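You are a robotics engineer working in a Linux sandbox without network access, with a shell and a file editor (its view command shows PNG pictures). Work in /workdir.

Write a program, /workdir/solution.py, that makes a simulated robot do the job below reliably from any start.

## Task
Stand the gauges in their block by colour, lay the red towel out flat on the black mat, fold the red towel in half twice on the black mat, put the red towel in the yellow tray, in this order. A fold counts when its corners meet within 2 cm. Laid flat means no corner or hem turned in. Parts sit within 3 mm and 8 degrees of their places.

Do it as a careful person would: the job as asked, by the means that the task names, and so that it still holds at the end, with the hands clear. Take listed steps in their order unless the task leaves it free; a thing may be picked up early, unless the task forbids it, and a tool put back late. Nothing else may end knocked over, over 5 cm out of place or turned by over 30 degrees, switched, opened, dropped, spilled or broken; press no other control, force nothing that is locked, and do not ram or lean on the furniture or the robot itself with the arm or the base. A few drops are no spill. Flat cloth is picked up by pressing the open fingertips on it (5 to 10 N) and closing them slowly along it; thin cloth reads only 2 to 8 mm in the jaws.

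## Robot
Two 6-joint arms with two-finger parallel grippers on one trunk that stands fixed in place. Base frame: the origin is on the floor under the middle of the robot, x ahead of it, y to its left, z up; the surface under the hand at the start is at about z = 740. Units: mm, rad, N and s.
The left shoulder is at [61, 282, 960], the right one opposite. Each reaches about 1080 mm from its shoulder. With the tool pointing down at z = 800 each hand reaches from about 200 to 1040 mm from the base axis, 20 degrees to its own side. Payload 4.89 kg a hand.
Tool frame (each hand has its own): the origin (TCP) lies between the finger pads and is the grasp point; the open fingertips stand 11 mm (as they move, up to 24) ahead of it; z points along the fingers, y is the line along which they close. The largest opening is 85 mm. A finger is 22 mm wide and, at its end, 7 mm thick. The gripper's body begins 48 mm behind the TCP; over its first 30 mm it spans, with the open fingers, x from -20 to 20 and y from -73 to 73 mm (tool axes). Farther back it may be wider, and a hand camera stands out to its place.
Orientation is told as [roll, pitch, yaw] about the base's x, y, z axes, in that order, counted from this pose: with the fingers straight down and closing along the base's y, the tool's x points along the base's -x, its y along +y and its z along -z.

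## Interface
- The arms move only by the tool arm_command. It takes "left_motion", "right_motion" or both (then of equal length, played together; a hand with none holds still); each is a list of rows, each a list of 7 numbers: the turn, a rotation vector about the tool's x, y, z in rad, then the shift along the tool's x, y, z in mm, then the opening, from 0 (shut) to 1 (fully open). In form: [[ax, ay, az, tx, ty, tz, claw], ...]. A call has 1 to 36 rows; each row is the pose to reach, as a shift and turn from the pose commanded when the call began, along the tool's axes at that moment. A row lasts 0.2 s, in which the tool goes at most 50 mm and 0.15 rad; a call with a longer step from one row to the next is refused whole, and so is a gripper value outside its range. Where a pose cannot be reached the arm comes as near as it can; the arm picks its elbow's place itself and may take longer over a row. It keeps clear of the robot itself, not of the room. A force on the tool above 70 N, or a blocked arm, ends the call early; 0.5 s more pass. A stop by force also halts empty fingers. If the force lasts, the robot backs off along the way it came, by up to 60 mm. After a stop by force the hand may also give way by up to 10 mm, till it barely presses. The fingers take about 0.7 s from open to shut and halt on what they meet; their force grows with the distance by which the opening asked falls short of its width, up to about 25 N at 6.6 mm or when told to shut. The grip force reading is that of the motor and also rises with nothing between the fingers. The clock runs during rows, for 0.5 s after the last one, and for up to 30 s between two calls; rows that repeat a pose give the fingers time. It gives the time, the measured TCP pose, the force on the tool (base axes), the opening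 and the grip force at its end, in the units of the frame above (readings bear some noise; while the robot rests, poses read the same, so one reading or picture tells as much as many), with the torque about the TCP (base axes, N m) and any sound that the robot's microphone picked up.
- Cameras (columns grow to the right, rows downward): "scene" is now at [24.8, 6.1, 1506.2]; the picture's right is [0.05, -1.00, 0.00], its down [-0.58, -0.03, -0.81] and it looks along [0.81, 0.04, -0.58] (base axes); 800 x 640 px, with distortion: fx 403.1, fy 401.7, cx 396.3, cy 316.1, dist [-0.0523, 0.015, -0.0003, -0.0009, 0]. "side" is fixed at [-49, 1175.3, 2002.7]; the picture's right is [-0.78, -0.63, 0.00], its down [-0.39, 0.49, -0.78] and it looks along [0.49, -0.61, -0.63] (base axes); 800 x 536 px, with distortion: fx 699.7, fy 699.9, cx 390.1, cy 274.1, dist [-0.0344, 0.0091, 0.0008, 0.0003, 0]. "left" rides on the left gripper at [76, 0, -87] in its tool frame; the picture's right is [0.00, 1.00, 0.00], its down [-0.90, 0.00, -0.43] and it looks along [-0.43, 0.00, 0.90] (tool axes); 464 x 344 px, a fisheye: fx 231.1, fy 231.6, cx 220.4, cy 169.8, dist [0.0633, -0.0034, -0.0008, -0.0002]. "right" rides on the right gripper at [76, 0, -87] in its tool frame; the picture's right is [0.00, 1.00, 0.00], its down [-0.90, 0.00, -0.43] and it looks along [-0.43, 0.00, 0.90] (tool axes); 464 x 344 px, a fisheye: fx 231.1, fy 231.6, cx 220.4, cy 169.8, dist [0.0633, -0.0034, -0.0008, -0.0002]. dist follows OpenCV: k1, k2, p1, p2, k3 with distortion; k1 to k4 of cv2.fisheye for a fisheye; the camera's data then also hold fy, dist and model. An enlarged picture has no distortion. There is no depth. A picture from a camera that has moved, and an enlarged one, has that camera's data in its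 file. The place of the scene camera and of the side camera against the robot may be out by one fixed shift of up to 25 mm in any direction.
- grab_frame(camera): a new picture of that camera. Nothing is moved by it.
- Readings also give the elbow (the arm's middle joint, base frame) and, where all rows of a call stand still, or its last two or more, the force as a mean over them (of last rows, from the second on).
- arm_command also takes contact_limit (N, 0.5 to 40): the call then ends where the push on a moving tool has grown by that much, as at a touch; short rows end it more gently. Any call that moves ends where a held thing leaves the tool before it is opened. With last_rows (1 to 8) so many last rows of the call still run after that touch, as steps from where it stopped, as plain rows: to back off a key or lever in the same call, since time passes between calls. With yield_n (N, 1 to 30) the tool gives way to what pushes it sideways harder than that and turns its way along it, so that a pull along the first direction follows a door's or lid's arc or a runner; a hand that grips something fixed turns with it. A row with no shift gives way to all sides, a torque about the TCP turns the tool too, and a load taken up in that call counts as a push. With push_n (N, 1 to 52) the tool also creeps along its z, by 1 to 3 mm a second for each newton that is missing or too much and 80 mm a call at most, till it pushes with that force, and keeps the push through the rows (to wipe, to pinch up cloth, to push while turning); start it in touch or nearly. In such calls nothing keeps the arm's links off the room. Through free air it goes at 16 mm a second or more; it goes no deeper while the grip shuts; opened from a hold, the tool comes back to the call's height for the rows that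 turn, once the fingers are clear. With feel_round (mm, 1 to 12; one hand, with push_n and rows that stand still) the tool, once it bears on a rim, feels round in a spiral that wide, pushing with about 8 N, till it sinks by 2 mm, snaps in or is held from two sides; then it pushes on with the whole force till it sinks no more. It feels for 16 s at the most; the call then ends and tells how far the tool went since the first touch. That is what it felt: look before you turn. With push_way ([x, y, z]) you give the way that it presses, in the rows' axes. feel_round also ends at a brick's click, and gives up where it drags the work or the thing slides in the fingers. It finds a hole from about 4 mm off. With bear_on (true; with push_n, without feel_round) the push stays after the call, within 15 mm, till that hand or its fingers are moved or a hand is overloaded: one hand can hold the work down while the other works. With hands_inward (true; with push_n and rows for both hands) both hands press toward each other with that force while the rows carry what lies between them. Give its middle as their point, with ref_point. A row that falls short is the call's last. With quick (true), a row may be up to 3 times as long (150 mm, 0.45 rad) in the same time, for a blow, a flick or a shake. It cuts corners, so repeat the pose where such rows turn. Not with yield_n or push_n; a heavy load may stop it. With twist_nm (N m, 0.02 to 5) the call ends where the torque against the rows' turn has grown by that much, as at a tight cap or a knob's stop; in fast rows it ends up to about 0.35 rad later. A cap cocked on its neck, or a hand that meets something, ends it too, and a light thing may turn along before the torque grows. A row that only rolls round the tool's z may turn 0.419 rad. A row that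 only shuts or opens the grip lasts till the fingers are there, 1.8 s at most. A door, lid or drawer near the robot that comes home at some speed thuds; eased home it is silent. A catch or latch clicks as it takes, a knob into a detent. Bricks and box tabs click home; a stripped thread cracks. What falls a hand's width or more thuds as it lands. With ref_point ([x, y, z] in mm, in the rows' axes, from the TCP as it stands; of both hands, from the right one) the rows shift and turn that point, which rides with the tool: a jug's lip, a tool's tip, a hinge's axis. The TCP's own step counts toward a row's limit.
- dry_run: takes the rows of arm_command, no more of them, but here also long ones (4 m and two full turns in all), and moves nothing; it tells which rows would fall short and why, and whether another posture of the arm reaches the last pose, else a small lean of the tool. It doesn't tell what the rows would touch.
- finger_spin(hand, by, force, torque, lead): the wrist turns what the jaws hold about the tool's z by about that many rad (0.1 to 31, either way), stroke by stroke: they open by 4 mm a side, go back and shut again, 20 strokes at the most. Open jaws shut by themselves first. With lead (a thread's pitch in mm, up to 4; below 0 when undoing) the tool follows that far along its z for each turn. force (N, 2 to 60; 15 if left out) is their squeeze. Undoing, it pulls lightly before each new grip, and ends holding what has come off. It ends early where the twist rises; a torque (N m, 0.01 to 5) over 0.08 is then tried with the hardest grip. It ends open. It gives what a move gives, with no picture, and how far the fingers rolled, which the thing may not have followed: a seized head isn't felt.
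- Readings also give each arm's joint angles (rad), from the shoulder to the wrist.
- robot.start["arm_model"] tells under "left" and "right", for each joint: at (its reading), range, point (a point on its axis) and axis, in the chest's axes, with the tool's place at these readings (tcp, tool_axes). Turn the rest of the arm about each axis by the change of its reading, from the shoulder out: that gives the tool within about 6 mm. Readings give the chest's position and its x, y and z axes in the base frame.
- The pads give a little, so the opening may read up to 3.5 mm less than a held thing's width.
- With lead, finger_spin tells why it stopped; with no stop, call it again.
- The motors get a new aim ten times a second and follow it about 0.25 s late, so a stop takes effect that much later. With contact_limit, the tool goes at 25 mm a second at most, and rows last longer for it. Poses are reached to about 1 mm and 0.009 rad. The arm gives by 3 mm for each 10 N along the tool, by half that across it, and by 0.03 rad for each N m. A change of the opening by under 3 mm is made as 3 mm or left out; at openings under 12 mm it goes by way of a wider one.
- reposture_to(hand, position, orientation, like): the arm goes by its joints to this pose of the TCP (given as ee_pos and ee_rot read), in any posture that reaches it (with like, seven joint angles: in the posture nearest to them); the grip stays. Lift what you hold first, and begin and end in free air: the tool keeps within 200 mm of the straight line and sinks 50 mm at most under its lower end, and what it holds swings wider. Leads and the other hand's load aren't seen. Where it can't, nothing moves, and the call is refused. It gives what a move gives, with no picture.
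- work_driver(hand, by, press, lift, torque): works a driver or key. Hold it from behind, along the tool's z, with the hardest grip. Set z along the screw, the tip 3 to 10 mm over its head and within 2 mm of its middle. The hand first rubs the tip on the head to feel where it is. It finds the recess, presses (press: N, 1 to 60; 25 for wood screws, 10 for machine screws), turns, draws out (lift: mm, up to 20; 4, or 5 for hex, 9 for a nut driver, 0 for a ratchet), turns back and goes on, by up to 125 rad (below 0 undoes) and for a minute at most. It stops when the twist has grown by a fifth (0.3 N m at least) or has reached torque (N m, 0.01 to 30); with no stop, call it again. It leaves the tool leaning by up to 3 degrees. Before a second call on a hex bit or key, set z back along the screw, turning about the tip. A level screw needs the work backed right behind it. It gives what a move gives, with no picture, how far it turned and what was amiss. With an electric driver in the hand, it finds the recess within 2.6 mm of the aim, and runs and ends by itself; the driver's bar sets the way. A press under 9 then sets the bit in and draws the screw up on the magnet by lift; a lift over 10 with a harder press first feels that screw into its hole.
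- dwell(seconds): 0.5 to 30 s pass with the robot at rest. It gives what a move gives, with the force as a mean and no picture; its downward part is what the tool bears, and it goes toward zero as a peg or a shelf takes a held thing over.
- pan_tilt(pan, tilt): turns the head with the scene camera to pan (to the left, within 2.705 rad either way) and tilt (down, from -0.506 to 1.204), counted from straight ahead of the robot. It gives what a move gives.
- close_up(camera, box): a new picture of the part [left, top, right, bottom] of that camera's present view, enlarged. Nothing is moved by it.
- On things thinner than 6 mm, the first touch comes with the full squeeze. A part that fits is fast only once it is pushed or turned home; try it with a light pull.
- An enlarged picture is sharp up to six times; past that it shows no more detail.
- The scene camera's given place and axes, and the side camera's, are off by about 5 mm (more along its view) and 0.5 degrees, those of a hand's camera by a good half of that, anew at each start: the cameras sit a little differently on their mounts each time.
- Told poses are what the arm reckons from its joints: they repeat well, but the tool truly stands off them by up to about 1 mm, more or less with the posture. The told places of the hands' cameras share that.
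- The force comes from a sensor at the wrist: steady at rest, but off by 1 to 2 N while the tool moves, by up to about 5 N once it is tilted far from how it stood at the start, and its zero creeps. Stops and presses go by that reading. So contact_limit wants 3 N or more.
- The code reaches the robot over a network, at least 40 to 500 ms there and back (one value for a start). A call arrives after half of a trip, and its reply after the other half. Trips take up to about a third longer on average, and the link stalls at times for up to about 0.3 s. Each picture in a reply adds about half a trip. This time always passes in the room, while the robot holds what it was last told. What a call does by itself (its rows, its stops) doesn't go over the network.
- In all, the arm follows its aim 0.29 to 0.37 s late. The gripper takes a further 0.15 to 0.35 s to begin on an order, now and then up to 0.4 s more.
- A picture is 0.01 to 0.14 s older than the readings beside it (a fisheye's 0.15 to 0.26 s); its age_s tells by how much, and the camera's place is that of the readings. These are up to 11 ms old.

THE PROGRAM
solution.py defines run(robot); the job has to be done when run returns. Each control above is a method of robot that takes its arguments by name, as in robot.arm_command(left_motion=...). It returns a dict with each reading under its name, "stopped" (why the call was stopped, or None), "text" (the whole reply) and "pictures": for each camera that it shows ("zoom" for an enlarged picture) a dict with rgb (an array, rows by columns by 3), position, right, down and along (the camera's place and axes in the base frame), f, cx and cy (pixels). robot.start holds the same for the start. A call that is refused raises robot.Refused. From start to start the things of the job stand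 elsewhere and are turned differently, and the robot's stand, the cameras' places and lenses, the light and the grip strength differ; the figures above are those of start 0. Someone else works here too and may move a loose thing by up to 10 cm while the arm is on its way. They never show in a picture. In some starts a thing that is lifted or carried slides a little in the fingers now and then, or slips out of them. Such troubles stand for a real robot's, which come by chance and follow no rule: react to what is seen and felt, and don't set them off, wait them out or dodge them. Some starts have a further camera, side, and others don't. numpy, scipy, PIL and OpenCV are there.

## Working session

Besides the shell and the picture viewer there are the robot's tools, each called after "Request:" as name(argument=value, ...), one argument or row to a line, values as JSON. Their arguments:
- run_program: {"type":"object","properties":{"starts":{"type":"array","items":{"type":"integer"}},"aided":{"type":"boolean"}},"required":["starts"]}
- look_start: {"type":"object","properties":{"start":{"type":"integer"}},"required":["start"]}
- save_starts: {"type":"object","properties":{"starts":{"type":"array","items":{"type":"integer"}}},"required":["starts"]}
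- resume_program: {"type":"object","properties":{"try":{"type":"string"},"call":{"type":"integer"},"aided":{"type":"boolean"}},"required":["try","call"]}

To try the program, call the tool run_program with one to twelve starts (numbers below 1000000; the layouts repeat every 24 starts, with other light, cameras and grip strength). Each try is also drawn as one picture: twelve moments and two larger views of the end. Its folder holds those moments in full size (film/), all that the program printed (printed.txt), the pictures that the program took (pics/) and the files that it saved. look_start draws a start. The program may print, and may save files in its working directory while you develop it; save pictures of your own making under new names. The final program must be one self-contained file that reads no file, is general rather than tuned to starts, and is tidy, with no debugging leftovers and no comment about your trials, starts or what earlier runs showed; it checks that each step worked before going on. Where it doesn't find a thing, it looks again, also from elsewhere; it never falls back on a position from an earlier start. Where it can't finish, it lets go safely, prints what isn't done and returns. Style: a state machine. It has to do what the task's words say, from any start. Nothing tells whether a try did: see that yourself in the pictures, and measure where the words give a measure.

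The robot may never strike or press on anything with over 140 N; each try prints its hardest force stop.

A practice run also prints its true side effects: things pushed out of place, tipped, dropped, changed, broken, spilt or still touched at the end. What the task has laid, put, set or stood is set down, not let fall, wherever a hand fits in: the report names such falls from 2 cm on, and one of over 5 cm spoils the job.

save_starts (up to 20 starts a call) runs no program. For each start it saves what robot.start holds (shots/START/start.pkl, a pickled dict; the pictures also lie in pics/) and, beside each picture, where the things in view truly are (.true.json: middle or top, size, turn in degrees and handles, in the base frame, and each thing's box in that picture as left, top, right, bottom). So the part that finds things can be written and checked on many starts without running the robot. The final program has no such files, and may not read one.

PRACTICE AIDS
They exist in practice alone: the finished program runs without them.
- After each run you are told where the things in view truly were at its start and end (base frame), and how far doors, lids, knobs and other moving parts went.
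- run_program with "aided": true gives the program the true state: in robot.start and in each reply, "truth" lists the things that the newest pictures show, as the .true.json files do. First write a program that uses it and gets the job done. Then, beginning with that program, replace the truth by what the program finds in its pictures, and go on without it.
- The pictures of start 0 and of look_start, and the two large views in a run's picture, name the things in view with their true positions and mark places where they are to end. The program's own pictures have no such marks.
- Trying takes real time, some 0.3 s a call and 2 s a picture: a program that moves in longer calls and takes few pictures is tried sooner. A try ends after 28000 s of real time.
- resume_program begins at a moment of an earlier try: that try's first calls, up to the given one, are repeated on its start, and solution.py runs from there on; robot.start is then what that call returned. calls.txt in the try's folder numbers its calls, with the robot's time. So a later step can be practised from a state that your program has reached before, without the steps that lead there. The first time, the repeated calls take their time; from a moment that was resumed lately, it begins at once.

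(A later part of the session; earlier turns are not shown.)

```bash
cd /workdir && cat src/10_base.py
```

```text
import copy
import itertools

import numpy as np
import cv2
from scipy import ndimage, optimize
from scipy.spatial.transform import Rotation

TABLE = 740.0
HANDS = ("left", "right")
SIDE = {"left": 1.0, "right": -1.0}
UP = np.array([0.0, 0.0, 1.0])
TOOL_DOWN = np.diag([-1.0, 1.0, -1.0])
FULL_OPEN = 85.0
CAMERA = np.array([76.0, 0.0, -87.0])
CAMERA_AXES = np.array([[0.0, -0.902, -0.4317], [1.0, 0.0, 0.0], [0.0, -0.4317, 0.902]])
HOLD = (None, None, None)

# Hue, its spread, and the saturations between which a pixel begins to count.
HUES = {"red": (1, 8, 0.2, 0.55), "orange": (23, 4.5, 0.35, 0.68), "yellow": (48, 6, 0.25, 0.6),
        "green": (135, 20, 0.15, 0.45), "blue": (222, 14, 0.25, 0.52), "wood": (32.5, 5, 0.25, 0.42),
        "stand": (215, 35, 0.03, 0.08), "towel": (1, 12, 0.08, 0.42)}


class Failed(Exception):
    """A step that could not be brought to its end."""


class Retry(Exception):
    """Something was not as expected: look again and choose anew."""


# ---------------------------------------------------------------- geometry

def vec(*parts):
    return np.hstack(parts).astype(float)


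def unit(v):
    v = np.asarray(v, float)
    return v / (np.linalg.norm(v, axis=-1, keepdims=True) + 1e-12)


def norm(v):
    return np.linalg.norm(v, axis=-1)


def wrap(angle, period=2 * np.pi):
    return (angle + period / 2) % period - period / 2


def heading(v):
    return float(np.arctan2(v[1], v[0]))


def way(angle):
    return np.array([np.cos(angle), np.sin(angle), 0.0])


def turn(axis, angle):
    return Rotation.from_rotvec(np.asarray(axis, float) * angle).as_matrix()


def turn_between(a, b):
    return Rotation.from_matrix(a.T @ b).as_rotvec()


def tool(yaw=0.0, lean=0.0):
    """Tool axes: turned by yaw, the fingers leaning by lean towards the heading yaw."""
    return turn(UP, yaw) @ turn([0, 1, 0], -lean) @ TOOL_DOWN


def split(axes):
    """Tool axes as a yaw and a swing (a rotation vector) away from straight down."""
    pivot = np.cross(-UP, axes[:, 2])
    swing = unit(pivot) * np.arctan2(norm(pivot), -axes[2, 2])
    return heading(-(turn(swing, -1) @ axes)[:, 0]), swing


def tip_ahead(width):
    """How far the fingertips stand ahead of the TCP at this opening."""
    sine = -0.096 + width / 114.3
    return 11.0 + 57.15 * (np.sqrt(1 - sine ** 2) - 0.766)


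def arm_posture(hand, place, axes):
    """How far the arm's joints wind the tool round, the reach to spare (mm), and the wrist joints' places."""
    base = vec(60, 420 * SIDE[hand], 960)
    wrist = place - 242 * axes[:, 2]
    out = (wrist - base)[:2]
    bearing = heading(out) + np.arcsin(np.clip(134 * SIDE[hand] / norm(out), -1, 1))
    across = way(bearing + np.pi / 2)
    link = unit(np.cross(axes[:, 2], across))
    joint = wrist - 100 * link
    stretch = np.hypot((joint - base) @ way(bearing), joint[2] - base[2])
    roll = np.arctan2(link @ axes[:, 1], -link @ axes[:, 0])
    spare = min(816 - stretch, stretch - 200, (3.03 - abs(roll)) * 300, (0.92 - abs(axes[:, 2] @ across)) * 500)
    return bearing - roll, spare, np.array([wrist, joint, joint + across * SIDE[hand] * 127])


def spare_reach(hand, place, axes):
    return arm_posture(hand, place, axes)[1]


def within_reach(hand, place, axes):
    """The place, drawn towards the shoulder as far as the arm's length demands."""
    inwards = unit(vec((60, 420 * SIDE[hand]) - place[:2], 0))
    for _ in range(40):
        if spare_reach(hand, place, axes) > 3 or spare_reach(hand, place + inwards, axes) <= spare_reach(hand, place, axes):
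            break
        place = place + inwards * 4
    return place


def hand_points(width):
    """Points on the skin of the gripper and its camera, in the tool frame."""
    tip, inner, points = tip_ahead(width), width / 2, []
    for back in (0, 5, 10, 15, 20, 26, 32, 38, 46, 54, 62):
        outer = np.interp(back, (0, 18, 38, 66), (inner + 7.5, inner + 9, inner + 16, 70))
        half = np.interp(back, (20, 38, 54), (11, 14, 20))
        for y in np.linspace(inner, outer, 2 + int((outer - inner) / 14)):
            points += [(x, y * s, tip - back) for x in np.linspace(-half, half, 5) for s in (1, -1)]
    points += [(x, y, z) for x in (-20, 0, 20) for y in np.linspace(-73, 73, 13) for z in (-48, -63, -78)]
    points += [way(a) * 43 + UP * z for a in np.arange(16) * np.pi / 8 for z in range(-80, -200, -20)]
    points += [CAMERA + (x, y, z) for x in (-36, -18, 0, 20) for y in (-20, 0, 20) for z in (-24, -8, 10)]
    return np.array(points, float)


# ---------------------------------------------------------------- cameras

class Picture:
    """A picture with its camera model."""

    def __init__(self, data):
        self.rgb = np.ascontiguousarray(data["rgb"])
        self.place = np.array(data["position"], float)
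        axes = np.array([data["right"], data["down"], data["along"]], float).T
        u, _, vt = np.linalg.svd(axes)
        self.axes = u @ vt
        self.focal = np.array([data["f"], data.get("fy", data["f"])], float)
        self.centre = np.array([data["cx"], data["cy"]], float)
        self.model = data.get("model") if data.get("dist") is not None else None
        self.dist = np.array(data["dist"], float) if self.model else None
        self.size = np.array(self.rgb.shape[1::-1])
        self.told = (self.place, self.axes)
        self.white = np.full(3, 140.0)
        self.fingers = np.zeros(self.rgb.shape[:2], np.float32)
        self.maps = {}

    def mount(self, offset):
        """Correct the told pose by a shift and a turn in the camera's own axes."""
        place, axes = self.told
        self.place = place + axes @ offset[:3]
        self.axes = axes @ Rotation.from_rotvec(offset[3:]).as_matrix()
        return self

    def mark_fingers(self, place, axes, width):
        """Note which pixels of a hand camera's picture show that hand's own fingers."""
        points = hand_points(width)
        for side in (1, -1):
            finger = points[(points[:, 1] * side > 0) & (points[:, 2] > -47)] * [1.1, 1.02, 1] + UP
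            for part in (finger[finger[:, 2] > -12], finger[finger[:, 2] < 0]):
                part = part @ axes.T + place
                part = part[unit(part - self.place) @ self.axes[:, 2] > 0.1]
                if len(part):
                    cv2.fillConvexPoly(self.fingers, cv2.convexHull(self.pixel(part).astype(np.int32)), 1.0)

    def pixel(self, points):
        x, y, z = np.moveaxis((np.asarray(points, float) - self.place) @ self.axes, -1, 0)
        if self.model == "fisheye":
            r = np.hypot(x, y) + 1e-9
            t = np.arctan2(r, z)
            scale = t * np.polyval(vec(self.dist[::-1], 1), t * t) / r
            u, v = x * scale, y * scale
        else:
            z = np.maximum(z, 1e-3)
            u, v = x / z, y / z
            if self.model:
                k1, k2, p1, p2, k3 = self.dist
                r2 = u * u + v * v
                s = 1 + r2 * (k1 + r2 * (k2 + r2 * k3))
                u, v = (u * s + 2 * p1 * u * v + p2 * (r2 + 2 * u * u),
                        v * s + p1 * (r2 + 2 * v * v) + 2 * p2 * u * v)
        return np.stack([u, v], -1) * self.focal + self.centre

    def ray(self, pixels):
        pixels = np.asarray(pixels, float)
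        flat = (pixels.reshape(-1, 2) - self.centre) / self.focal
        if self.model == "fisheye":
            bent = norm(flat) + 1e-9
            t = bent.copy()
            for _ in range(12):
                t = bent / np.polyval(vec(self.dist[::-1], 1), t * t)
            rays = np.c_[flat * (np.sin(t) / bent)[:, None], np.cos(t)]
        else:
            if self.model:
                flat = cv2.undistortPoints(flat[:, None], np.eye(3), self.dist)[:, 0]
            rays = unit(np.c_[flat, np.ones(len(flat))])
        return (rays @ self.axes.T).reshape(pixels.shape[:-1] + (3,))

    def on_level(self, pixels, z):
        rays = self.ray(pixels)
        return self.place + rays * ((z - self.place[2]) / np.minimum(rays[..., 2:], -1e-3))

    def shows(self, points, margin=0):
        at = self.pixel(points)
        return np.all((at >= margin) & (at <= self.size - 1 - margin), axis=-1)

    def read(self, image, points, outside=0.0):
        """The values of an image of this picture's size at points of the room."""
        at = self.pixel(points).astype(np.float32)
        flat = at.reshape(-1, 2)
        padded = np.pad(flat, ((0, -len(flat) % 256), (0, 0))).reshape(-1, 256, 2)
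        values = cv2.remap(image, padded, None, cv2.INTER_LINEAR,
                           borderMode=cv2.BORDER_CONSTANT, borderValue=[outside] * 4)
        return values.reshape((-1,) + image.shape[2:])[:len(flat)].reshape(at.shape[:-1] + image.shape[2:])

    def likeness(self, name):
        """For each pixel, from 0 to 1, how well it fits a named colour."""
        if "hsv" not in self.maps:
            balanced = cv2.GaussianBlur((self.rgb / self.white).astype(np.float32), (0, 0), 0.8)
            self.maps["hsv"] = cv2.split(cv2.cvtColor(balanced, cv2.COLOR_RGB2HSV))
        if name not in self.maps:
            hue, saturation, value = self.maps["hsv"]
            if name == "black":
                fit = ramp(np.log(value + 0.02), np.log(0.8), np.log(0.28)) * ramp(saturation, 0.5, 0.3)
                fit = fit * (1 - self.fingers)
            elif name == "mat":
                fit = ramp(value, 0.75, 0.6) * ramp(saturation, 0.4, 0.25)
            else:
                middle, spread, pale, full = HUES[name]
                fit = (ramp(abs(wrap(hue - middle, 360)), 1.7 * spread, spread)
                       * ramp(saturation, pale, full) * ramp(value, 0.1, 0.2))
                if name == "stand":
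                    fit = fit * ramp(value, 0.65, 0.8) * ramp(saturation, 0.35, 0.25)
            self.maps[name] = fit.astype(np.float32)
        return self.maps[name]


def ramp(x, zero, one):
    return np.clip((x - zero) / (one - zero), 0, 1)


def level_grid(low, high, step, z):
    """Points on a level; rows run along x and columns along y."""
    x, y = np.meshgrid(np.arange(low[0], high[0], step), np.arange(low[1], high[1], step), indexing="ij")
    return np.stack([x, y, np.full_like(x, z, dtype=float)], -1)


def find_edges(view, image, points, normals, reach):
    """How far along each normal the image falls off most steeply, and by how much."""
    steps = np.linspace(-reach, reach, 33)
    profiles = view.read(image, points[:, None] + normals[:, None] * steps[:, None], np.nan)
    fall = np.nan_to_num(-ndimage.gaussian_filter1d(profiles, 1.3, axis=1, order=1, mode="nearest"))
    best = np.clip((fall * (1 - 0.6 * (steps / reach) ** 2)).argmax(1), 1, 31)
    before, peak, after = (fall[np.arange(len(best)), best + k] for k in (-1, 0, 1))
    between = np.clip(0.5 * (after - before) / np.maximum(2 * peak - before - after, 1e-6), -1, 1)
    strength = np.clip(peak * max(3.3, 16.0 / reach), 0, 1)
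    return steps[best] + between * reach / 16, strength


def solve_robustly(slopes, misses, weights, scale, damping):
    """Least squares in which misses far beyond scale count for little."""
    change, trust = np.zeros(slopes.shape[1]), weights
    for _ in range(5):
        change = np.linalg.solve(slopes.T @ (slopes * trust[:, None]) + np.diag(damping),
                                 slopes.T @ (trust * misses))
        trust = weights / (1 + ((misses - slopes @ change) / scale) ** 2) ** 2
    return change, trust


# ---------------------------------------------------------------- the robot

class Rig:
    """The robot, moved by poses in the base frame."""

    def __init__(self, robot):
        self.robot = robot
        self.now = dict(robot.start)
        self.views = {name: Picture(data) for name, data in robot.start["pictures"].items()}
        self.seat = {name: np.zeros(6) for name in self.views}
        self.white = {name: np.full(3, 140.0) for name in self.views}
        self.aim = {h: self.measured(h) for h in HANDS}
        self.opening = {h: min(FULL_OPEN, self.width(h)) for h in HANDS}

    def call(self, control, **arguments):
        reply = getattr(self.robot, control)(**arguments)
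        self.now.update({k: v for k, v in reply.items() if k != "pictures"})
        return reply

    def measured(self, hand):
        axes = Rotation.from_euler("xyz", self.now[hand + "_ee_rot"]).as_matrix() @ TOOL_DOWN
        return np.array(self.now[hand + "_ee_pos"], float), axes

    def width(self, hand):
        return float(self.now[hand + "_grip_width"])

    def force(self, hand):
        return np.array(self.now[hand + "_wrist_force"], float)

    def joints(self, hand):
        return np.array(self.now[hand + "_joint angles"], float)

    def rows(self, paths, step, settle=0):
        """Cut paths of (place, axes, opening) into poses a row apart, in step for both hands."""
        last = {h: (*self.aim[h], self.opening[h]) for h in paths}
        poses = {h: [] for h in paths}
        for i in range(max(len(path) for path in paths.values())):
            goal, turns, count = {}, {}, 1
            for h, path in paths.items():
                given = path[min(i, len(path) - 1)]
                place, axes, opening = (old if new is None else new for old, new in zip(last[h], given))
                goal[h] = (place if given[0] is None else within_reach(h, place, axes), axes, opening)
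                turns[h] = []
                for place, axes, _ in (last[h], goal[h]):
                    yaw, swing = split(axes)
                    winding = arm_posture(h, place, axes)[0]
                    turns[h].append(vec(winding + wrap(yaw - winding), swing))
                change = turns[h][1] - turns[h][0]
                count = max(count, norm(goal[h][0] - last[h][0]) / step,
                            (abs(change[0]) + norm(change[1:])) / 0.145)
            count = int(np.ceil(count - 1e-6))
            for h in paths:
                (p0, _, w0), (p1, _, w1), (t0, t1) = last[h], goal[h], turns[h]
                for share in np.arange(1, count + 1) / count:
                    t = t0 + (t1 - t0) * share
                    poses[h].append((p0 + (p1 - p0) * share, turn(t[1:], 1) @ tool(t[0]),
                                     w0 + (w1 - w0) * share))
            last = goal
        return {h: p + p[-1:] * settle for h, p in poses.items()}

    def play(self, poses, **options):
        """Send poses as rows; stop at the first call that ends early."""
        total = len(next(iter(poses.values())))
        for first in range(0, total, 36):
            motions = {}
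            for h, track in poses.items():
                place, axes = self.aim[h]
                motions[h + "_motion"] = [
                    vec(turn_between(axes, a), axes.T @ (p - place),
                        np.clip(w / FULL_OPEN, 0, 1)).tolist()
                    for p, a, w in track[first:first + 36]]
            reply = self.call("arm_command", **motions, **options)
            for h, track in poses.items():
                place, axes, self.opening[h] = track[first:first + 36][-1]
                got, got_axes = self.measured(h)
                strayed = norm(got - place) > 2.5 or norm(turn_between(axes, got_axes)) > 0.02
                self.aim[h] = (got, got_axes) if strayed or reply["stopped"] else (place, axes)
            if reply["stopped"]:
                break
        return reply

    def move(self, paths, step=48.0, settle=0, **options):
        return self.play(self.rows(paths, step, settle), **options)

    def go(self, hand, place=None, axes=None, opening=None, **options):
        return self.move({hand: [(place, axes, opening)]}, **options)

    def trim(self, hand, place, axes):
        """Come to a pose as exactly as the readings tell."""
        self.go(hand, place, axes, step=15, settle=2)
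        if norm(self.measured(hand)[0] - place) > 0.4:
            self.aim[hand] = self.measured(hand)
            self.go(hand, place, axes, step=15, settle=2)

    def travel(self, hand, place, axes, opening=None, height=890.0, settle=1):
        """Go to a pose by way of a safe height."""
        here = self.aim[hand][0]
        path = []
        if here[2] < height - 1:
            path += [(vec(here[:2], height), None, None)] * 2
        path.append((vec(place[:2], max(place[2], height)), axes, opening))
        if place[2] < height - 1:
            path += [HOLD, HOLD, (place, axes, opening)]
        return self.move({hand: path}, settle=settle)

    def squeeze(self, hand, opening, rows=5):
        return self.move({hand: [(None, None, opening)]}, settle=rows)

    def develop(self, camera, data):
        view = Picture(data).mount(self.seat[camera])
        view.white = self.white[camera]
        if camera in HANDS:
            view.mark_fingers(*self.measured(camera), self.width(camera))
        return view

    def look(self, camera):
        self.views[camera] = self.develop(camera, self.call("grab_frame", camera=camera)["pictures"][camera])
        return self.views[camera]

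    def zoom(self, camera, points, margin=4):
        """An enlarged picture of these points of the room."""
        lens = self.views[camera]
        if camera in HANDS:
            place, axes = self.measured(camera)
            lens.told = (place + axes @ CAMERA, axes @ CAMERA_AXES)
            lens.mount(self.seat[camera])
        at = lens.pixel(points)
        low = np.clip(at.min(0) - margin, 0, lens.size - 41)
        high = np.clip(at.max(0) + margin, low + 40, lens.size - 1)
        box = [int(b) for b in vec(low, high)]
        return self.develop(camera, self.call("close_up", camera=camera, box=box)["pictures"]["zoom"])

    def balance(self, camera, view, low, high):
        """Take the bare table top in this picture as grey."""
        grid = level_grid(low, high, 6, TABLE).reshape(-1, 3)
        colours = view.read(view.rgb, grid[view.shows(grid)]).astype(float)
        colours = colours[colours.min(1) > 0.72 * colours.max(1)]
        if len(colours) > 50:
            bright = colours.sum(1)
            self.white[camera] = np.median(colours[bright > 0.75 * np.percentile(bright, 85)], axis=0)
        view.white, view.maps = self.white[camera], {}


def viewpoint(target, distance, yaw=0.0, slant=0.0):
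    """The tool pose from which its camera sees the target, clear of the fingers, at this slant."""
    axes = tool(yaw, slant - 0.2)
    sight = turn(UP, yaw) @ vec(np.sin(slant), 0, -np.cos(slant))
    return target - sight * distance - axes @ CAMERA, axes


def box_around(centre, half):
    return np.array([centre + np.array([x, y, z]) * half for x in (-1, 1) for y in (-1, 1) for z in (-1, 1)])
```

```bash
cd /workdir && cat src/55_towel_work.py
```

```text
# ---------------------------------------------------------------- working with the towel

TRAIL = 115.0
HALF_BELOW_GRIP = 146.0
CLAMP_ASIDE = 6.0
CREASE_INSET = 10.0
# The way of the fingertips that lays down a towel hanging double, as (onwards, height above the mat):
# the hems slide from their first touch on, so that none turns under.
FOLD_COURSE = ((0, 175), (0, 175), (0, 151), (40, 138), (78, 119), (116, 88), (152, 50), (178, 26), (200, 18))
# The same, counted from the table's edge, so that the hems come to hang over it.
EDGE_COURSE = ((-12, 180), (-12, 180), (-12, 180), (-12, 122), (4, 118), (30, 100), (62, 70), (97, 34), (122, 18))
# The same for four layers, which have to be drawn farther before the lowest one lies taut.
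LONG_COURSE = ((0, 175), (0, 175), (0, 151), (60, 132), (150, 112), (200, 92), (250, 60), (290, 30), (330, 18))


class TowelWork(ClothHands):
    """Spreads the towel on the mat, folds it twice and lays it in the tray."""

    def __init__(self, rig):
        super().__init__(rig)
        self.mat = self.tray = self.span = None
        self.crease = -LEFT
        self.misses = self.pulls = 0
        self.touched = np.zeros(4, int)

    # -- looking

    def look_around(self):
        self.park(*HANDS)
        return self.rig.look("scene")

    def find_mat(self):
        """Find the mat from the head, measure it with the left hand, and correct the head's place by it."""
        rough = find_mat(self.look_around(), (680, -350), (1020, 400))
        if rough is None:
            raise Retry("the black mat is not in sight")
        self.mat = find_mat(self.overhead("left", rough, 250), rough[:2] - 60, rough[:2] + 60)
        if self.mat is None:
            raise Retry("the black mat is not in clear view")
        self.rig.seat["scene"][:3] += self.rig.views["scene"].axes.T @ (self.mat - rough)
        self.edge = find_table_edge(self.overhead("left", self.mat - AHEAD * (MAT_HALF + 40), 140), self.mat)
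        log('mat', rough, self.mat, truth(None, 'black mat'), 'edge', self.edge)

    def find_tray(self):
        """Find the tray from the head; the hands have to be parked."""
        self.obstacles["tray"] = self.tray = Tray(self.rig.look("scene"), (650, -850), (1400, self.mat[1]))

    def find_towel(self):
        """The towel's outline, wherever it lies on the table."""
        rough = Outline(self.look_around(), "towel", (520, -850), (1300, 750), TABLE + 8)
        low, high = rough.points.min(0), rough.points.max(0)
        hand = "left" if rough.middle[1] > self.mat[1] - 220 else "right"
        return self.watch(hand, (low + high) / 2, max(150.0, (high - low)[0] / 2 + 35, (high - low)[1] / 2))

    def watch_mat(self, centre, half=205):
        self.park("right")
        return self.watch("left", centre, half)

    # -- opening the towel

    def caught(self, success):
        self.misses = 0 if success else self.misses + 1
        if not success:
            raise Retry("the fingers did not catch the towel")

    def trail(self, corners):
        """Hang the towel from a corner and draw it over the table; returns its outline, and its tail."""
        grips = [corner for corner in corners if self.corner_grip("right", corner, self.misses)]
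        if not grips:
            raise Retry("the towel is out of reach")
        self.park("left")
        corner = grips[self.misses // 2 % len(grips)]
        self.caught(self.pinch({"right": self.corner_grip("right", corner, self.misses)}, 10.0))
        y = min(self.mat[1], 30.0)
        self.move_tips({"right": [vec(self.tips("right")[:2], 950)]}, 40)
        self.yaw["right"] = np.pi / 2 + self.twist["right"]
        self.move_tips({"right": [vec(720, self.tips("right")[1], 1190), vec(730, y + 110, 1190)]}, 40, 3)
        self.move_tips({"right": [vec(740, y + 20, 1055), vec(750, y - 130, 895), vec(760, y - 310, 770)]}, 25, 2)
        outline = self.watch("left", vec(770, y - 50), 195)
        tail = int(norm(outline.points - self.tips("right")).argmax())
        log('tail', norm(outline.at(tail) - self.tips('right')))
        return outline, tail

    def take_corner(self, outline):
        """Get one of the towel's own corners into the right hand: only then does it trail at full length."""
        corners = sorted(outline.corners(), key=lambda c: c.flaw)
        for last in (False, False, True):
            outline, tail = self.trail(corners)
            if last or norm(outline.at(tail) - self.tips("right")) > 1.19 * TOWEL_SIDE:
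                return outline, tail
            self.release("right")
            corners = sorted(outline.corners(), key=lambda c: norm(c.place - outline.at(tail)) + 8 * c.flaw)

    def next_corner(self, outline, trailing=None):
        """The corner that is most likely next to the held one, and how doubtful that is."""
        held = self.tips("right")

        def doubt(corner):
            reach = held - corner.place
            astray = 0 if trailing is None else 10 * max(0.0, 0.6 + unit(reach) @ trailing)
            return (corner.flaw + abs(norm(reach[:2]) - TOWEL_SIDE + 25) / 25
                    + norm(corner.sides - unit(reach)).min() / 0.4 + astray)
        corner = min(outline.corners(), key=doubt)
        log('next corner', corner.place, corner.flaw, doubt(corner), norm(held - corner.place))
        return corner, doubt(corner)

    def swing_out(self, outline, tail):
        """Lift a hem near the tail too, and lay the towel so that a corner next to the held one trails."""
        held, options = self.tips("right"), []
        for sense in (1, -1):
            index = tail + sense * np.arange(45, 160, 5)
            outward = outline.normals[index % len(outline.points)]
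            facing = np.sum(outward * unit(outline.at(index) - held), axis=1)
            good = int(np.cumprod(facing > 0.45).sum())
            k = max(good - 8, 0)
            options.append((min(good, 15) - sense * 2, outline.at(index[k]), -outward[k]))
        _, point, inward = max(options, key=lambda option: option[0])
        log('hem options', [(o[0], o[1].round()) for o in options])
        yaw = -0.5 + wrap(heading(inward) + 0.5, np.pi)
        self.caught(self.pinch({"left": (point + inward * 18, yaw, 50.0)}))
        span, y = norm(self.tips("left") - self.tips("right")) - 8, self.mat[1] - 10
        self.move_tips({hand: [vec(self.tips(hand)[:2], 880)] for hand in HANDS})
        self.sweep(span, y, [(650, 1060), (650, 1060), (650, 1020), (760, 920), (890, 810), (940, 772)])
        self.release("left")
        return self.watch("left", vec(790, y + 10), 195)

    def sweep(self, span, y, course, step=25.0):
        """Carry the held edge, span wide, along a course of (x, z)."""
        self.move_tips({hand: [vec(x, y + SIDE[hand] * span / 2, z) for x, z in course] for hand in HANDS},
                       step, 2)

    def open_up(self, outline):
        """From any heap to two neighbouring corners in the hands."""
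        outline, tail = self.take_corner(outline)
        (corner, doubt), trailing = self.next_corner(outline), None
        if doubt > 2.0 or not self.corner_grip("left", corner, 0):
            outline, trailing = self.swing_out(outline, tail), -AHEAD
        for size in range(len(CORNER_GRIPS)):
            grip = self.corner_grip("left", self.next_corner(outline, trailing)[0], size)
            if grip and self.pinch({"left": grip}):
                return
            self.release("left")
            outline = self.watch("left", outline.middle, 195)
        raise Retry("the fingers did not catch a second corner")

    def best_hem(self, outline):
        """Two clean corners within reach with a straight hem between them, and the side on which the towel lies."""
        corners, hems = outline.corners(), []
        for a, b in itertools.permutations(corners, 2):
            length, along = norm(b.place - a.place), unit(b.place - a.place)
            run = (b.index - a.index) % len(outline.points)
            if not 0.8 * TOWEL_SIDE < length < 1.07 * TOWEL_SIDE or run > 1.2 * length:
                continue
            inward = np.cross(UP, along)
            flaw = ((a.flaw + b.flaw) / 2 + abs(length - TOWEL_SIDE + 8) / 30
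                    + outline.line(a.index + 10, a.index + run - 10)[2] / 10
                    + (norm(a.sides[0] - along) + norm(b.sides[1] + along)) / 0.7)
            ends = [copy.copy(a), copy.copy(b)]
            ends[0].inward, ends[1].inward = unit(inward + along), unit(inward - along)
            for body, pair in ((1, ends), (-1, ends[::-1])):
                crossed = along[1] * body + 1
                if outline.area < 0.6 * TOWEL_SIDE ** 2 and (body < 0 or crossed > 0.3):
                    continue
                if flaw < 4.1 and crossed < 1.25 and all(self.corner_grip(h, c, 0, body) for h, c in zip(HANDS, pair)):
                    hems.append((flaw + crossed / 3, pair, body))
        log('hems', [(round(p[0], 1), p[2], p[1][0].place[:2].round().tolist(), p[1][1].place[:2].round().tolist()) for p in hems])
        return min(hems, key=lambda hem: hem[0])[1:] if hems else None

    def take_hem(self, pair, body):
        self.park("left")
        grips = {hand: self.corner_grip(hand, corner, self.misses, body) for hand, corner in zip(HANDS, pair)}
        self.caught(all(grips.values()) and self.pinch(grips))

    def stretch(self, body, untwist):
        """Hang the towel from the held hem and draw that taut; returns the share of the towel that shows."""
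        rig, top = self.rig, vec(780, self.mat[1], 1100)
        for hand in HANDS:
            self.yaw[hand] = heading(AHEAD * body - LEFT * SIDE[hand]) + self.twist[hand]
        self.yaw["right"] += untwist
        self.sweep(215, top[1], [top[::2]], 35)
        rig.move({hand: [(rig.aim[hand][0] + LEFT * SIDE[hand] * 52, None, None)] for hand in HANDS},
                 step=3, contact_limit=3)
        area = hanging_area(rig.zoom("scene", box_around(top - UP * 170, vec(0, 220, 200))), top)
        log('stretched', self.tips("left")[1] - self.tips("right")[1] - 5, untwist, area, rig.force('left'), rig.force('right'), tnote())
        return area

    def lay_out(self, body):
        """Stretch the held hem, turning a twist out of it, and draw the towel onto the mat; returns the outline."""
        x, y = self.mat[:2]
        self.move_tips({hand: [vec(self.tips(hand)[:2], 880)] for hand in HANDS})
        areas = {}
        for untwist in (0.0, np.pi / 2, -np.pi / 2):
            areas[untwist] = self.stretch(body, untwist)
            if not 0.42 < max(areas.values()) < 0.8:
                break
        if max(areas.values()) > areas[untwist] + 0.02:
            self.stretch(body, max(areas, key=areas.get))
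        span = self.tips("left")[1] - self.tips("right")[1] - 5
        first = x + (160 if body > 0 else -215)
        self.sweep(span, y, [(first - body * along, z) for along, z in (
            (0, 1090), (0, 1090), (0, 1045), (45, 1024), (130, 950), (250, 828), (310, 774), (360, 760))])
        self.release(*HANDS)
        self.pulls, self.touched = 0, np.zeros(4, int)
        return self.watch_mat(vec(first - body * 215, y))

    # -- smoothing

    def is_flat(self, quad):
        log('quad', quad.corners[:, :2].round().tolist(), 'len', quad.lengths.round(), 'gap', norm(quad.gaps).round(), 'bulge', quad.bulge,
            'rough', (1000 * np.array([quad.outline.roughness(c) for c in quad.corners])).round(1))
        return (quad.outline.whole and quad.outline.area > 0.975 * TOWEL_SIDE ** 2
                and quad.lengths.min() > TOWEL_SIDE - 9 and quad.bulge < 9 and norm(quad.gaps).max() < 7.5)

    def is_placed(self, quad):
        return (abs(quad.yaw) < 0.3 and abs(quad.corners - self.mat)[:, :2].max() < MAT_HALF - 6
                and quad.centre[0] < self.mat[0] + 25)

    def can_smooth(self, quad):
        """Whether drawing the towel to and fro along the mat may be enough to flatten it."""
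        missing = abs(quad.missing() @ turn(UP, quad.yaw))
        return (quad.outline.area > 0.84 * TOWEL_SIDE ** 2 and self.pulls < 5 and abs(quad.yaw) < 0.25
                and abs(quad.corners - self.mat)[:, 1].max() < MAT_HALF - 6
                and missing[:, 0].max() < 60 and missing[:, 1].max() < (40, 25, 20, 20, 14)[self.pulls])

    def smooth(self, quad):
        """Press on two corners and draw the towel over the mat, which turns out what lies under it."""
        onwards = quad.centre[0] < self.mat[0] - 15
        shift = way(quad.yaw) * np.clip(self.mat[0] + (14 if onwards else -42) - quad.centre[0], -100, 100)
        ends = quad.corners[[0, 3] if onwards else [1, 2]] - quad.gaps[[0, 3] if onwards else [1, 2]]
        spread = unit(ends[0] - ends[1]) * np.clip((TOWEL_SIDE - norm(ends[0] - ends[1])) / 2, 1, 10)
        starts = ends + unit(quad.centre - ends) * 24
        log('smooth', shift, spread, quad.missing()[:, :2].round().tolist())
        self.pulls += 1
        self.rub({hand: (start, start + shift + spread * SIDE[hand]) for hand, start in zip(HANDS, starts)})
        return self.watch_mat(quad.centre + shift)

    def blunt_corners(self, quad):
        """The corners of an open towel whose tips may stand up or be turned in, and have not been seen to."""
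        if quad.outline.area < 0.965 * TOWEL_SIDE ** 2 or quad.lengths.min() < TOWEL_SIDE - 10:
            return []
        gaps = norm(quad.gaps)
        return [k for k in range(4) if 30 > gaps[k] > (3.8, 9.0, 99.0)[self.touched[k]]]

    def turn_out(self, quad):
        """Brush blunt corners outwards; where that has not helped the tip lies underneath, so roll it out."""
        blunt = self.blunt_corners(quad)
        brush = self.touched[blunt].min() == 0
        strokes = {}
        for k in blunt:
            corner, inward = quad.corners[k], unit(quad.centre - quad.corners[k])
            if brush == (self.touched[k] == 0) and HANDS[k // 2] not in strokes:
                inset = 2 * norm(quad.gaps[k]) + 7
                strokes[HANDS[k // 2]] = ((corner + inward * 55, corner + inward * 3) if brush else
                                          (corner + inward * inset, corner + inward * (inset + 26)))
                self.touched[k] += 1
        log('turn out', brush, list(strokes), blunt, norm(quad.gaps).round())
        self.park(*(hand for hand in HANDS if hand not in strokes))
        self.rub(strokes, brush)
        return self.watch_mat(quad.centre)

    # -- folding

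    def fold_once(self, quad):
        """Lift the middles of the side hems, so that the halves hang together, and lay them on the mat.

        Returns whether the halves are equally long; the fingers keep their hold.
        """
        sides = dict(zip(HANDS, (quad.side(1), quad.side(3))))
        across = unit(sides["left"][0] - sides["right"][0])
        self.caught(self.pinch({hand: (middle - across * SIDE[hand] * 22, heading(-across * SIDE[hand]), 56.0)
                                for hand, (middle, _) in sides.items()}, 3.0))
        self.span = norm(self.tips("left") - self.tips("right")) - 1
        self.move_tips({hand: [vec(self.tips(hand)[:2], 925)] for hand in HANDS}, 25)
        self.yaw = {hand: -SIDE[hand] * np.pi / 2 for hand in HANDS}
        x, y = self.mat[0] - 215, self.mat[1] + np.clip(30 - self.mat[1], -40, 40)
        self.sweep(self.span, y, [(x, 925)] + [(x + along, MAT_TOP + up) for along, up in FOLD_COURSE])
        middle = vec(x + 110, y, MAT_TOP)
        view = self.rig.zoom("scene", box_around(middle, vec(120, 190, 0)))
        points = Outline(view, "towel", middle[:2] - (130, 220), middle[:2] + (130, 220)).points
        lengths = [self.tips(hand)[0] - points[abs(points[:, 1] - self.tips(hand)[1]) < 14, 0].min(initial=x + 400)
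                   for hand in HANDS]
        log('halves', terr(1), np.array(lengths), tnote())
        return all(abs(length - HALF_BELOW_GRIP) < 11 for length in lengths)

    def bring_to_edge(self):
        """Lay the folded towel down anew with its hems over the table's edge, where both can be taken at once."""
        x, y = (self.tips("left") + self.tips("right"))[:2] / 2
        self.sweep(self.span, y, [(x - 25, MAT_TOP + 100), (x - 75, MAT_TOP + 178)]
                   + [(self.edge + along, MAT_TOP + up) for along, up in EDGE_COURSE])
        self.release(*HANDS)
        return self.watch_mat(vec(self.edge + 70, y), 160)

    def is_at_edge(self, quad):
        """Whether the towel lies folded once, with its hems hanging over the table's edge."""
        log('once', terr(1), quad.corners[:, :2].round().tolist(), 'len', quad.lengths.round(), 'gap', norm(quad.gaps).round(), 'bulge', quad.bulge, tnote())
        return (abs(quad.corners[[0, 3], 0] - self.edge - 146).max() < 12 and quad.bulge < 14
                and quad.corners[[1, 2], 0].max() < self.edge and abs(quad.lengths[[0, 2]] - TOWEL_SIDE).max() < 14)

    def clamp_hems(self, y):
        """Close the left hand's fingers, from above and below, on the hems that hang over the table's edge."""
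        rig, axes, opening = self.rig, level_tool(0.0), 70.0
        x = self.edge - 60
        rig.move({"left": [(vec(x, y + 60, 900), axes, opening), (vec(x, y, 800), None, None),
                           (vec(x, y, MAT_TOP), None, None)]}, step=40, settle=2)
        goal = vec(self.edge - 4 - tip_ahead(0), y, MAT_TOP)
        rig.go("left", goal, axes, step=8, settle=2)
        if norm(rig.measured("left")[0] - goal) > 3:
            raise Retry("a hand did not get to the towel")
        rig.move({"left": [(None, None, opening * share) for share in vec(np.linspace(1, 0, 7)[1:], 0, 0, 0)]})
        log('clamped', rig.measured('left')[0], rig.width('left'), rig.force('left'), tnote())
        return rig.width("left") > 1.7

    def fold_again(self, quad):
        """Lift the middles of the crease and of both hems, and lay the halves on the mat towards the right."""
        rig = self.rig
        hem, crease = quad.corners[[1, 2]].mean(0), quad.corners[[0, 3]].mean(0)
        crease[0] = quad.side(0)[0][0]
        self.caught(self.clamp_hems(hem[1] - CLAMP_ASIDE))
        self.caught(self.pinch({"right": (crease - AHEAD * CREASE_INSET, 0.0, 52.0)}, 5.0))
        near, far = (place * [1, 1, 0] + UP * MAT_TOP for place in (rig.aim["left"][0], self.tips("right")))
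        first = min(self.mat[1] + 190, 265.0) - near[1]
        course = [(0, 0, 60), (40, 0, 180), (40, 0, 180)] + [(72, first - along, up) for along, up in LONG_COURSE]
        rolls = [0.0] * 3 + [1.42 * np.interp(up, (26, 50, 119, 151), (1, 0.8, 0.2, 0)) for _, up in LONG_COURSE]
        self.carry(rig.rows({"right": [(*fingertips_at("right", far + shift, 0.0), None) for shift in course],
                             "left": [(near + shift + UP * 4, level_tool(roll), None)
                                      for shift, roll in zip(course, rolls)]}, 25, 2))
        log('laid', terr(2), rig.width('left'), rig.measured('left')[0] - near - course[-1], self.tips('right') - far - course[-1], tnote())
        rig.squeeze("left", 16.0)
        rig.go("left", rig.aim["left"][0] - AHEAD * 60, step=10, settle=1)
        log('unclamped', terr(2), tnote())

    def is_folded_twice(self, quad):
        log('twice', terr(2), quad.corners[:, :2].round().tolist(), 'len', quad.lengths.round(), 'gap', norm(quad.gaps).round(), 'bulge', quad.bulge, round(quad.outline.area / TOWEL_SIDE ** 2, 3), tnote())
        return (0.235 < quad.outline.area / TOWEL_SIDE ** 2 < 0.28 and quad.bulge < 18
                and abs(quad.lengths - TOWEL_SIDE / 2 - 4).max() < 16)

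    # -- the tray

    def watch_tray(self):
        """Measure the tray with the left hand's camera, which stays clear of the right arm's way."""
        near = self.tray.centre
        sight = near - vec(700, self.mat[1] + 130, 1100)
        place, axes = viewpoint(near, norm(sight), heading(sight), np.arctan2(norm(sight[:2]), -sight[2]))
        if norm(self.rig.aim["left"][0] - place) > 30:
            self.rig.travel("left", place, axes, FULL_OPEN, settle=2)
        view = self.rig.zoom("left", box_around(near, vec(230, 230, 0)))
        self.obstacles["tray"] = self.tray = Tray(view, near[:2] - 290, near[:2] + 290)
        return self.tray.centre, self.tray.inward

    def stow(self, quad):
        """Take the packet by its last crease and draw it over the rim into the tray."""
        rig = self.rig
        edge, out = max((quad.side(k) for k in range(4)), key=lambda side: side[1] @ self.crease)
        tray, inward = self.watch_tray()
        self.caught(self.scoop("right", edge, out))
        twist = wrap(self.yaw["right"] - heading(out))

        def pose(spot, ahead):
            return fingertips_at("right", spot, heading(ahead) + twist)

        def draw(course, step):
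            self.carry(rig.rows({"right": [(*pose(*point), None) for point in course]}, step, 2))
            self.crease = course[-1][1]

        first, last = self.tips("right") - out * TRAIL, tray - inward * (TRAY_HALF + 25 + TRAIL)
        if (first - last) @ inward < 30 or abs(np.cross(first - last, inward)[2]) > 100:
            bow, t = norm((last - first)[:2]) * 0.4, np.linspace(0, 1, 191)[:, None]
            curve = ((1 - t) ** 3 * first + 3 * (1 - t) ** 2 * t * (first + out * bow)
                     + 3 * (1 - t) * t ** 2 * (last - inward * bow / 2) + t ** 3 * last) * [1, 1, 0]
            aheads = unit(np.gradient(curve, axis=0))[10::10]
            spots = curve[10::10] + aheads * TRAIL
            spots[:, 2] = MAT_TOP + 20 + 40 * ramp(norm(spots - spots[-1]), 70, 0)
            draw(list(zip(spots, aheads)), 20)
            log('at rim', terr(2), tnote())
            before = tray
            tray, inward = self.watch_tray()
            if norm(tray - before) > 15:
                draw([(tray - inward * along + UP * 60, inward) for along in (TRAY_HALF + 70, TRAY_HALF + 25)], 20)
        depth = min(50.0, 1070 - norm(tray[:2] - (60, -420)))
        done = (self.tips("right") - tray) @ inward
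        draw([(tray + inward * along + UP * up, inward)
              for along, up in ((-90, 63), (-30, 43), (depth - 30, 28), (depth, 20)) if along > min(done, depth - 1)], 15)
        log('in tray', depth, terr(2), tnote())
        self.release("right", opening=36.0)
        self.park("left")
        return self.watch("right", tray, 165)

    def is_stowed(self, outline):
        quad = Quad(outline)
        log('stowed', terr(2), self.tray.spread(outline.points).max(), 'len', quad.lengths.round(), 'gap', norm(quad.gaps).round(), 'bulge', quad.bulge, round(outline.area / TOWEL_SIDE ** 2, 3))
        return self.tray.spread(outline.points).max() < TRAY_HALF + 12
```

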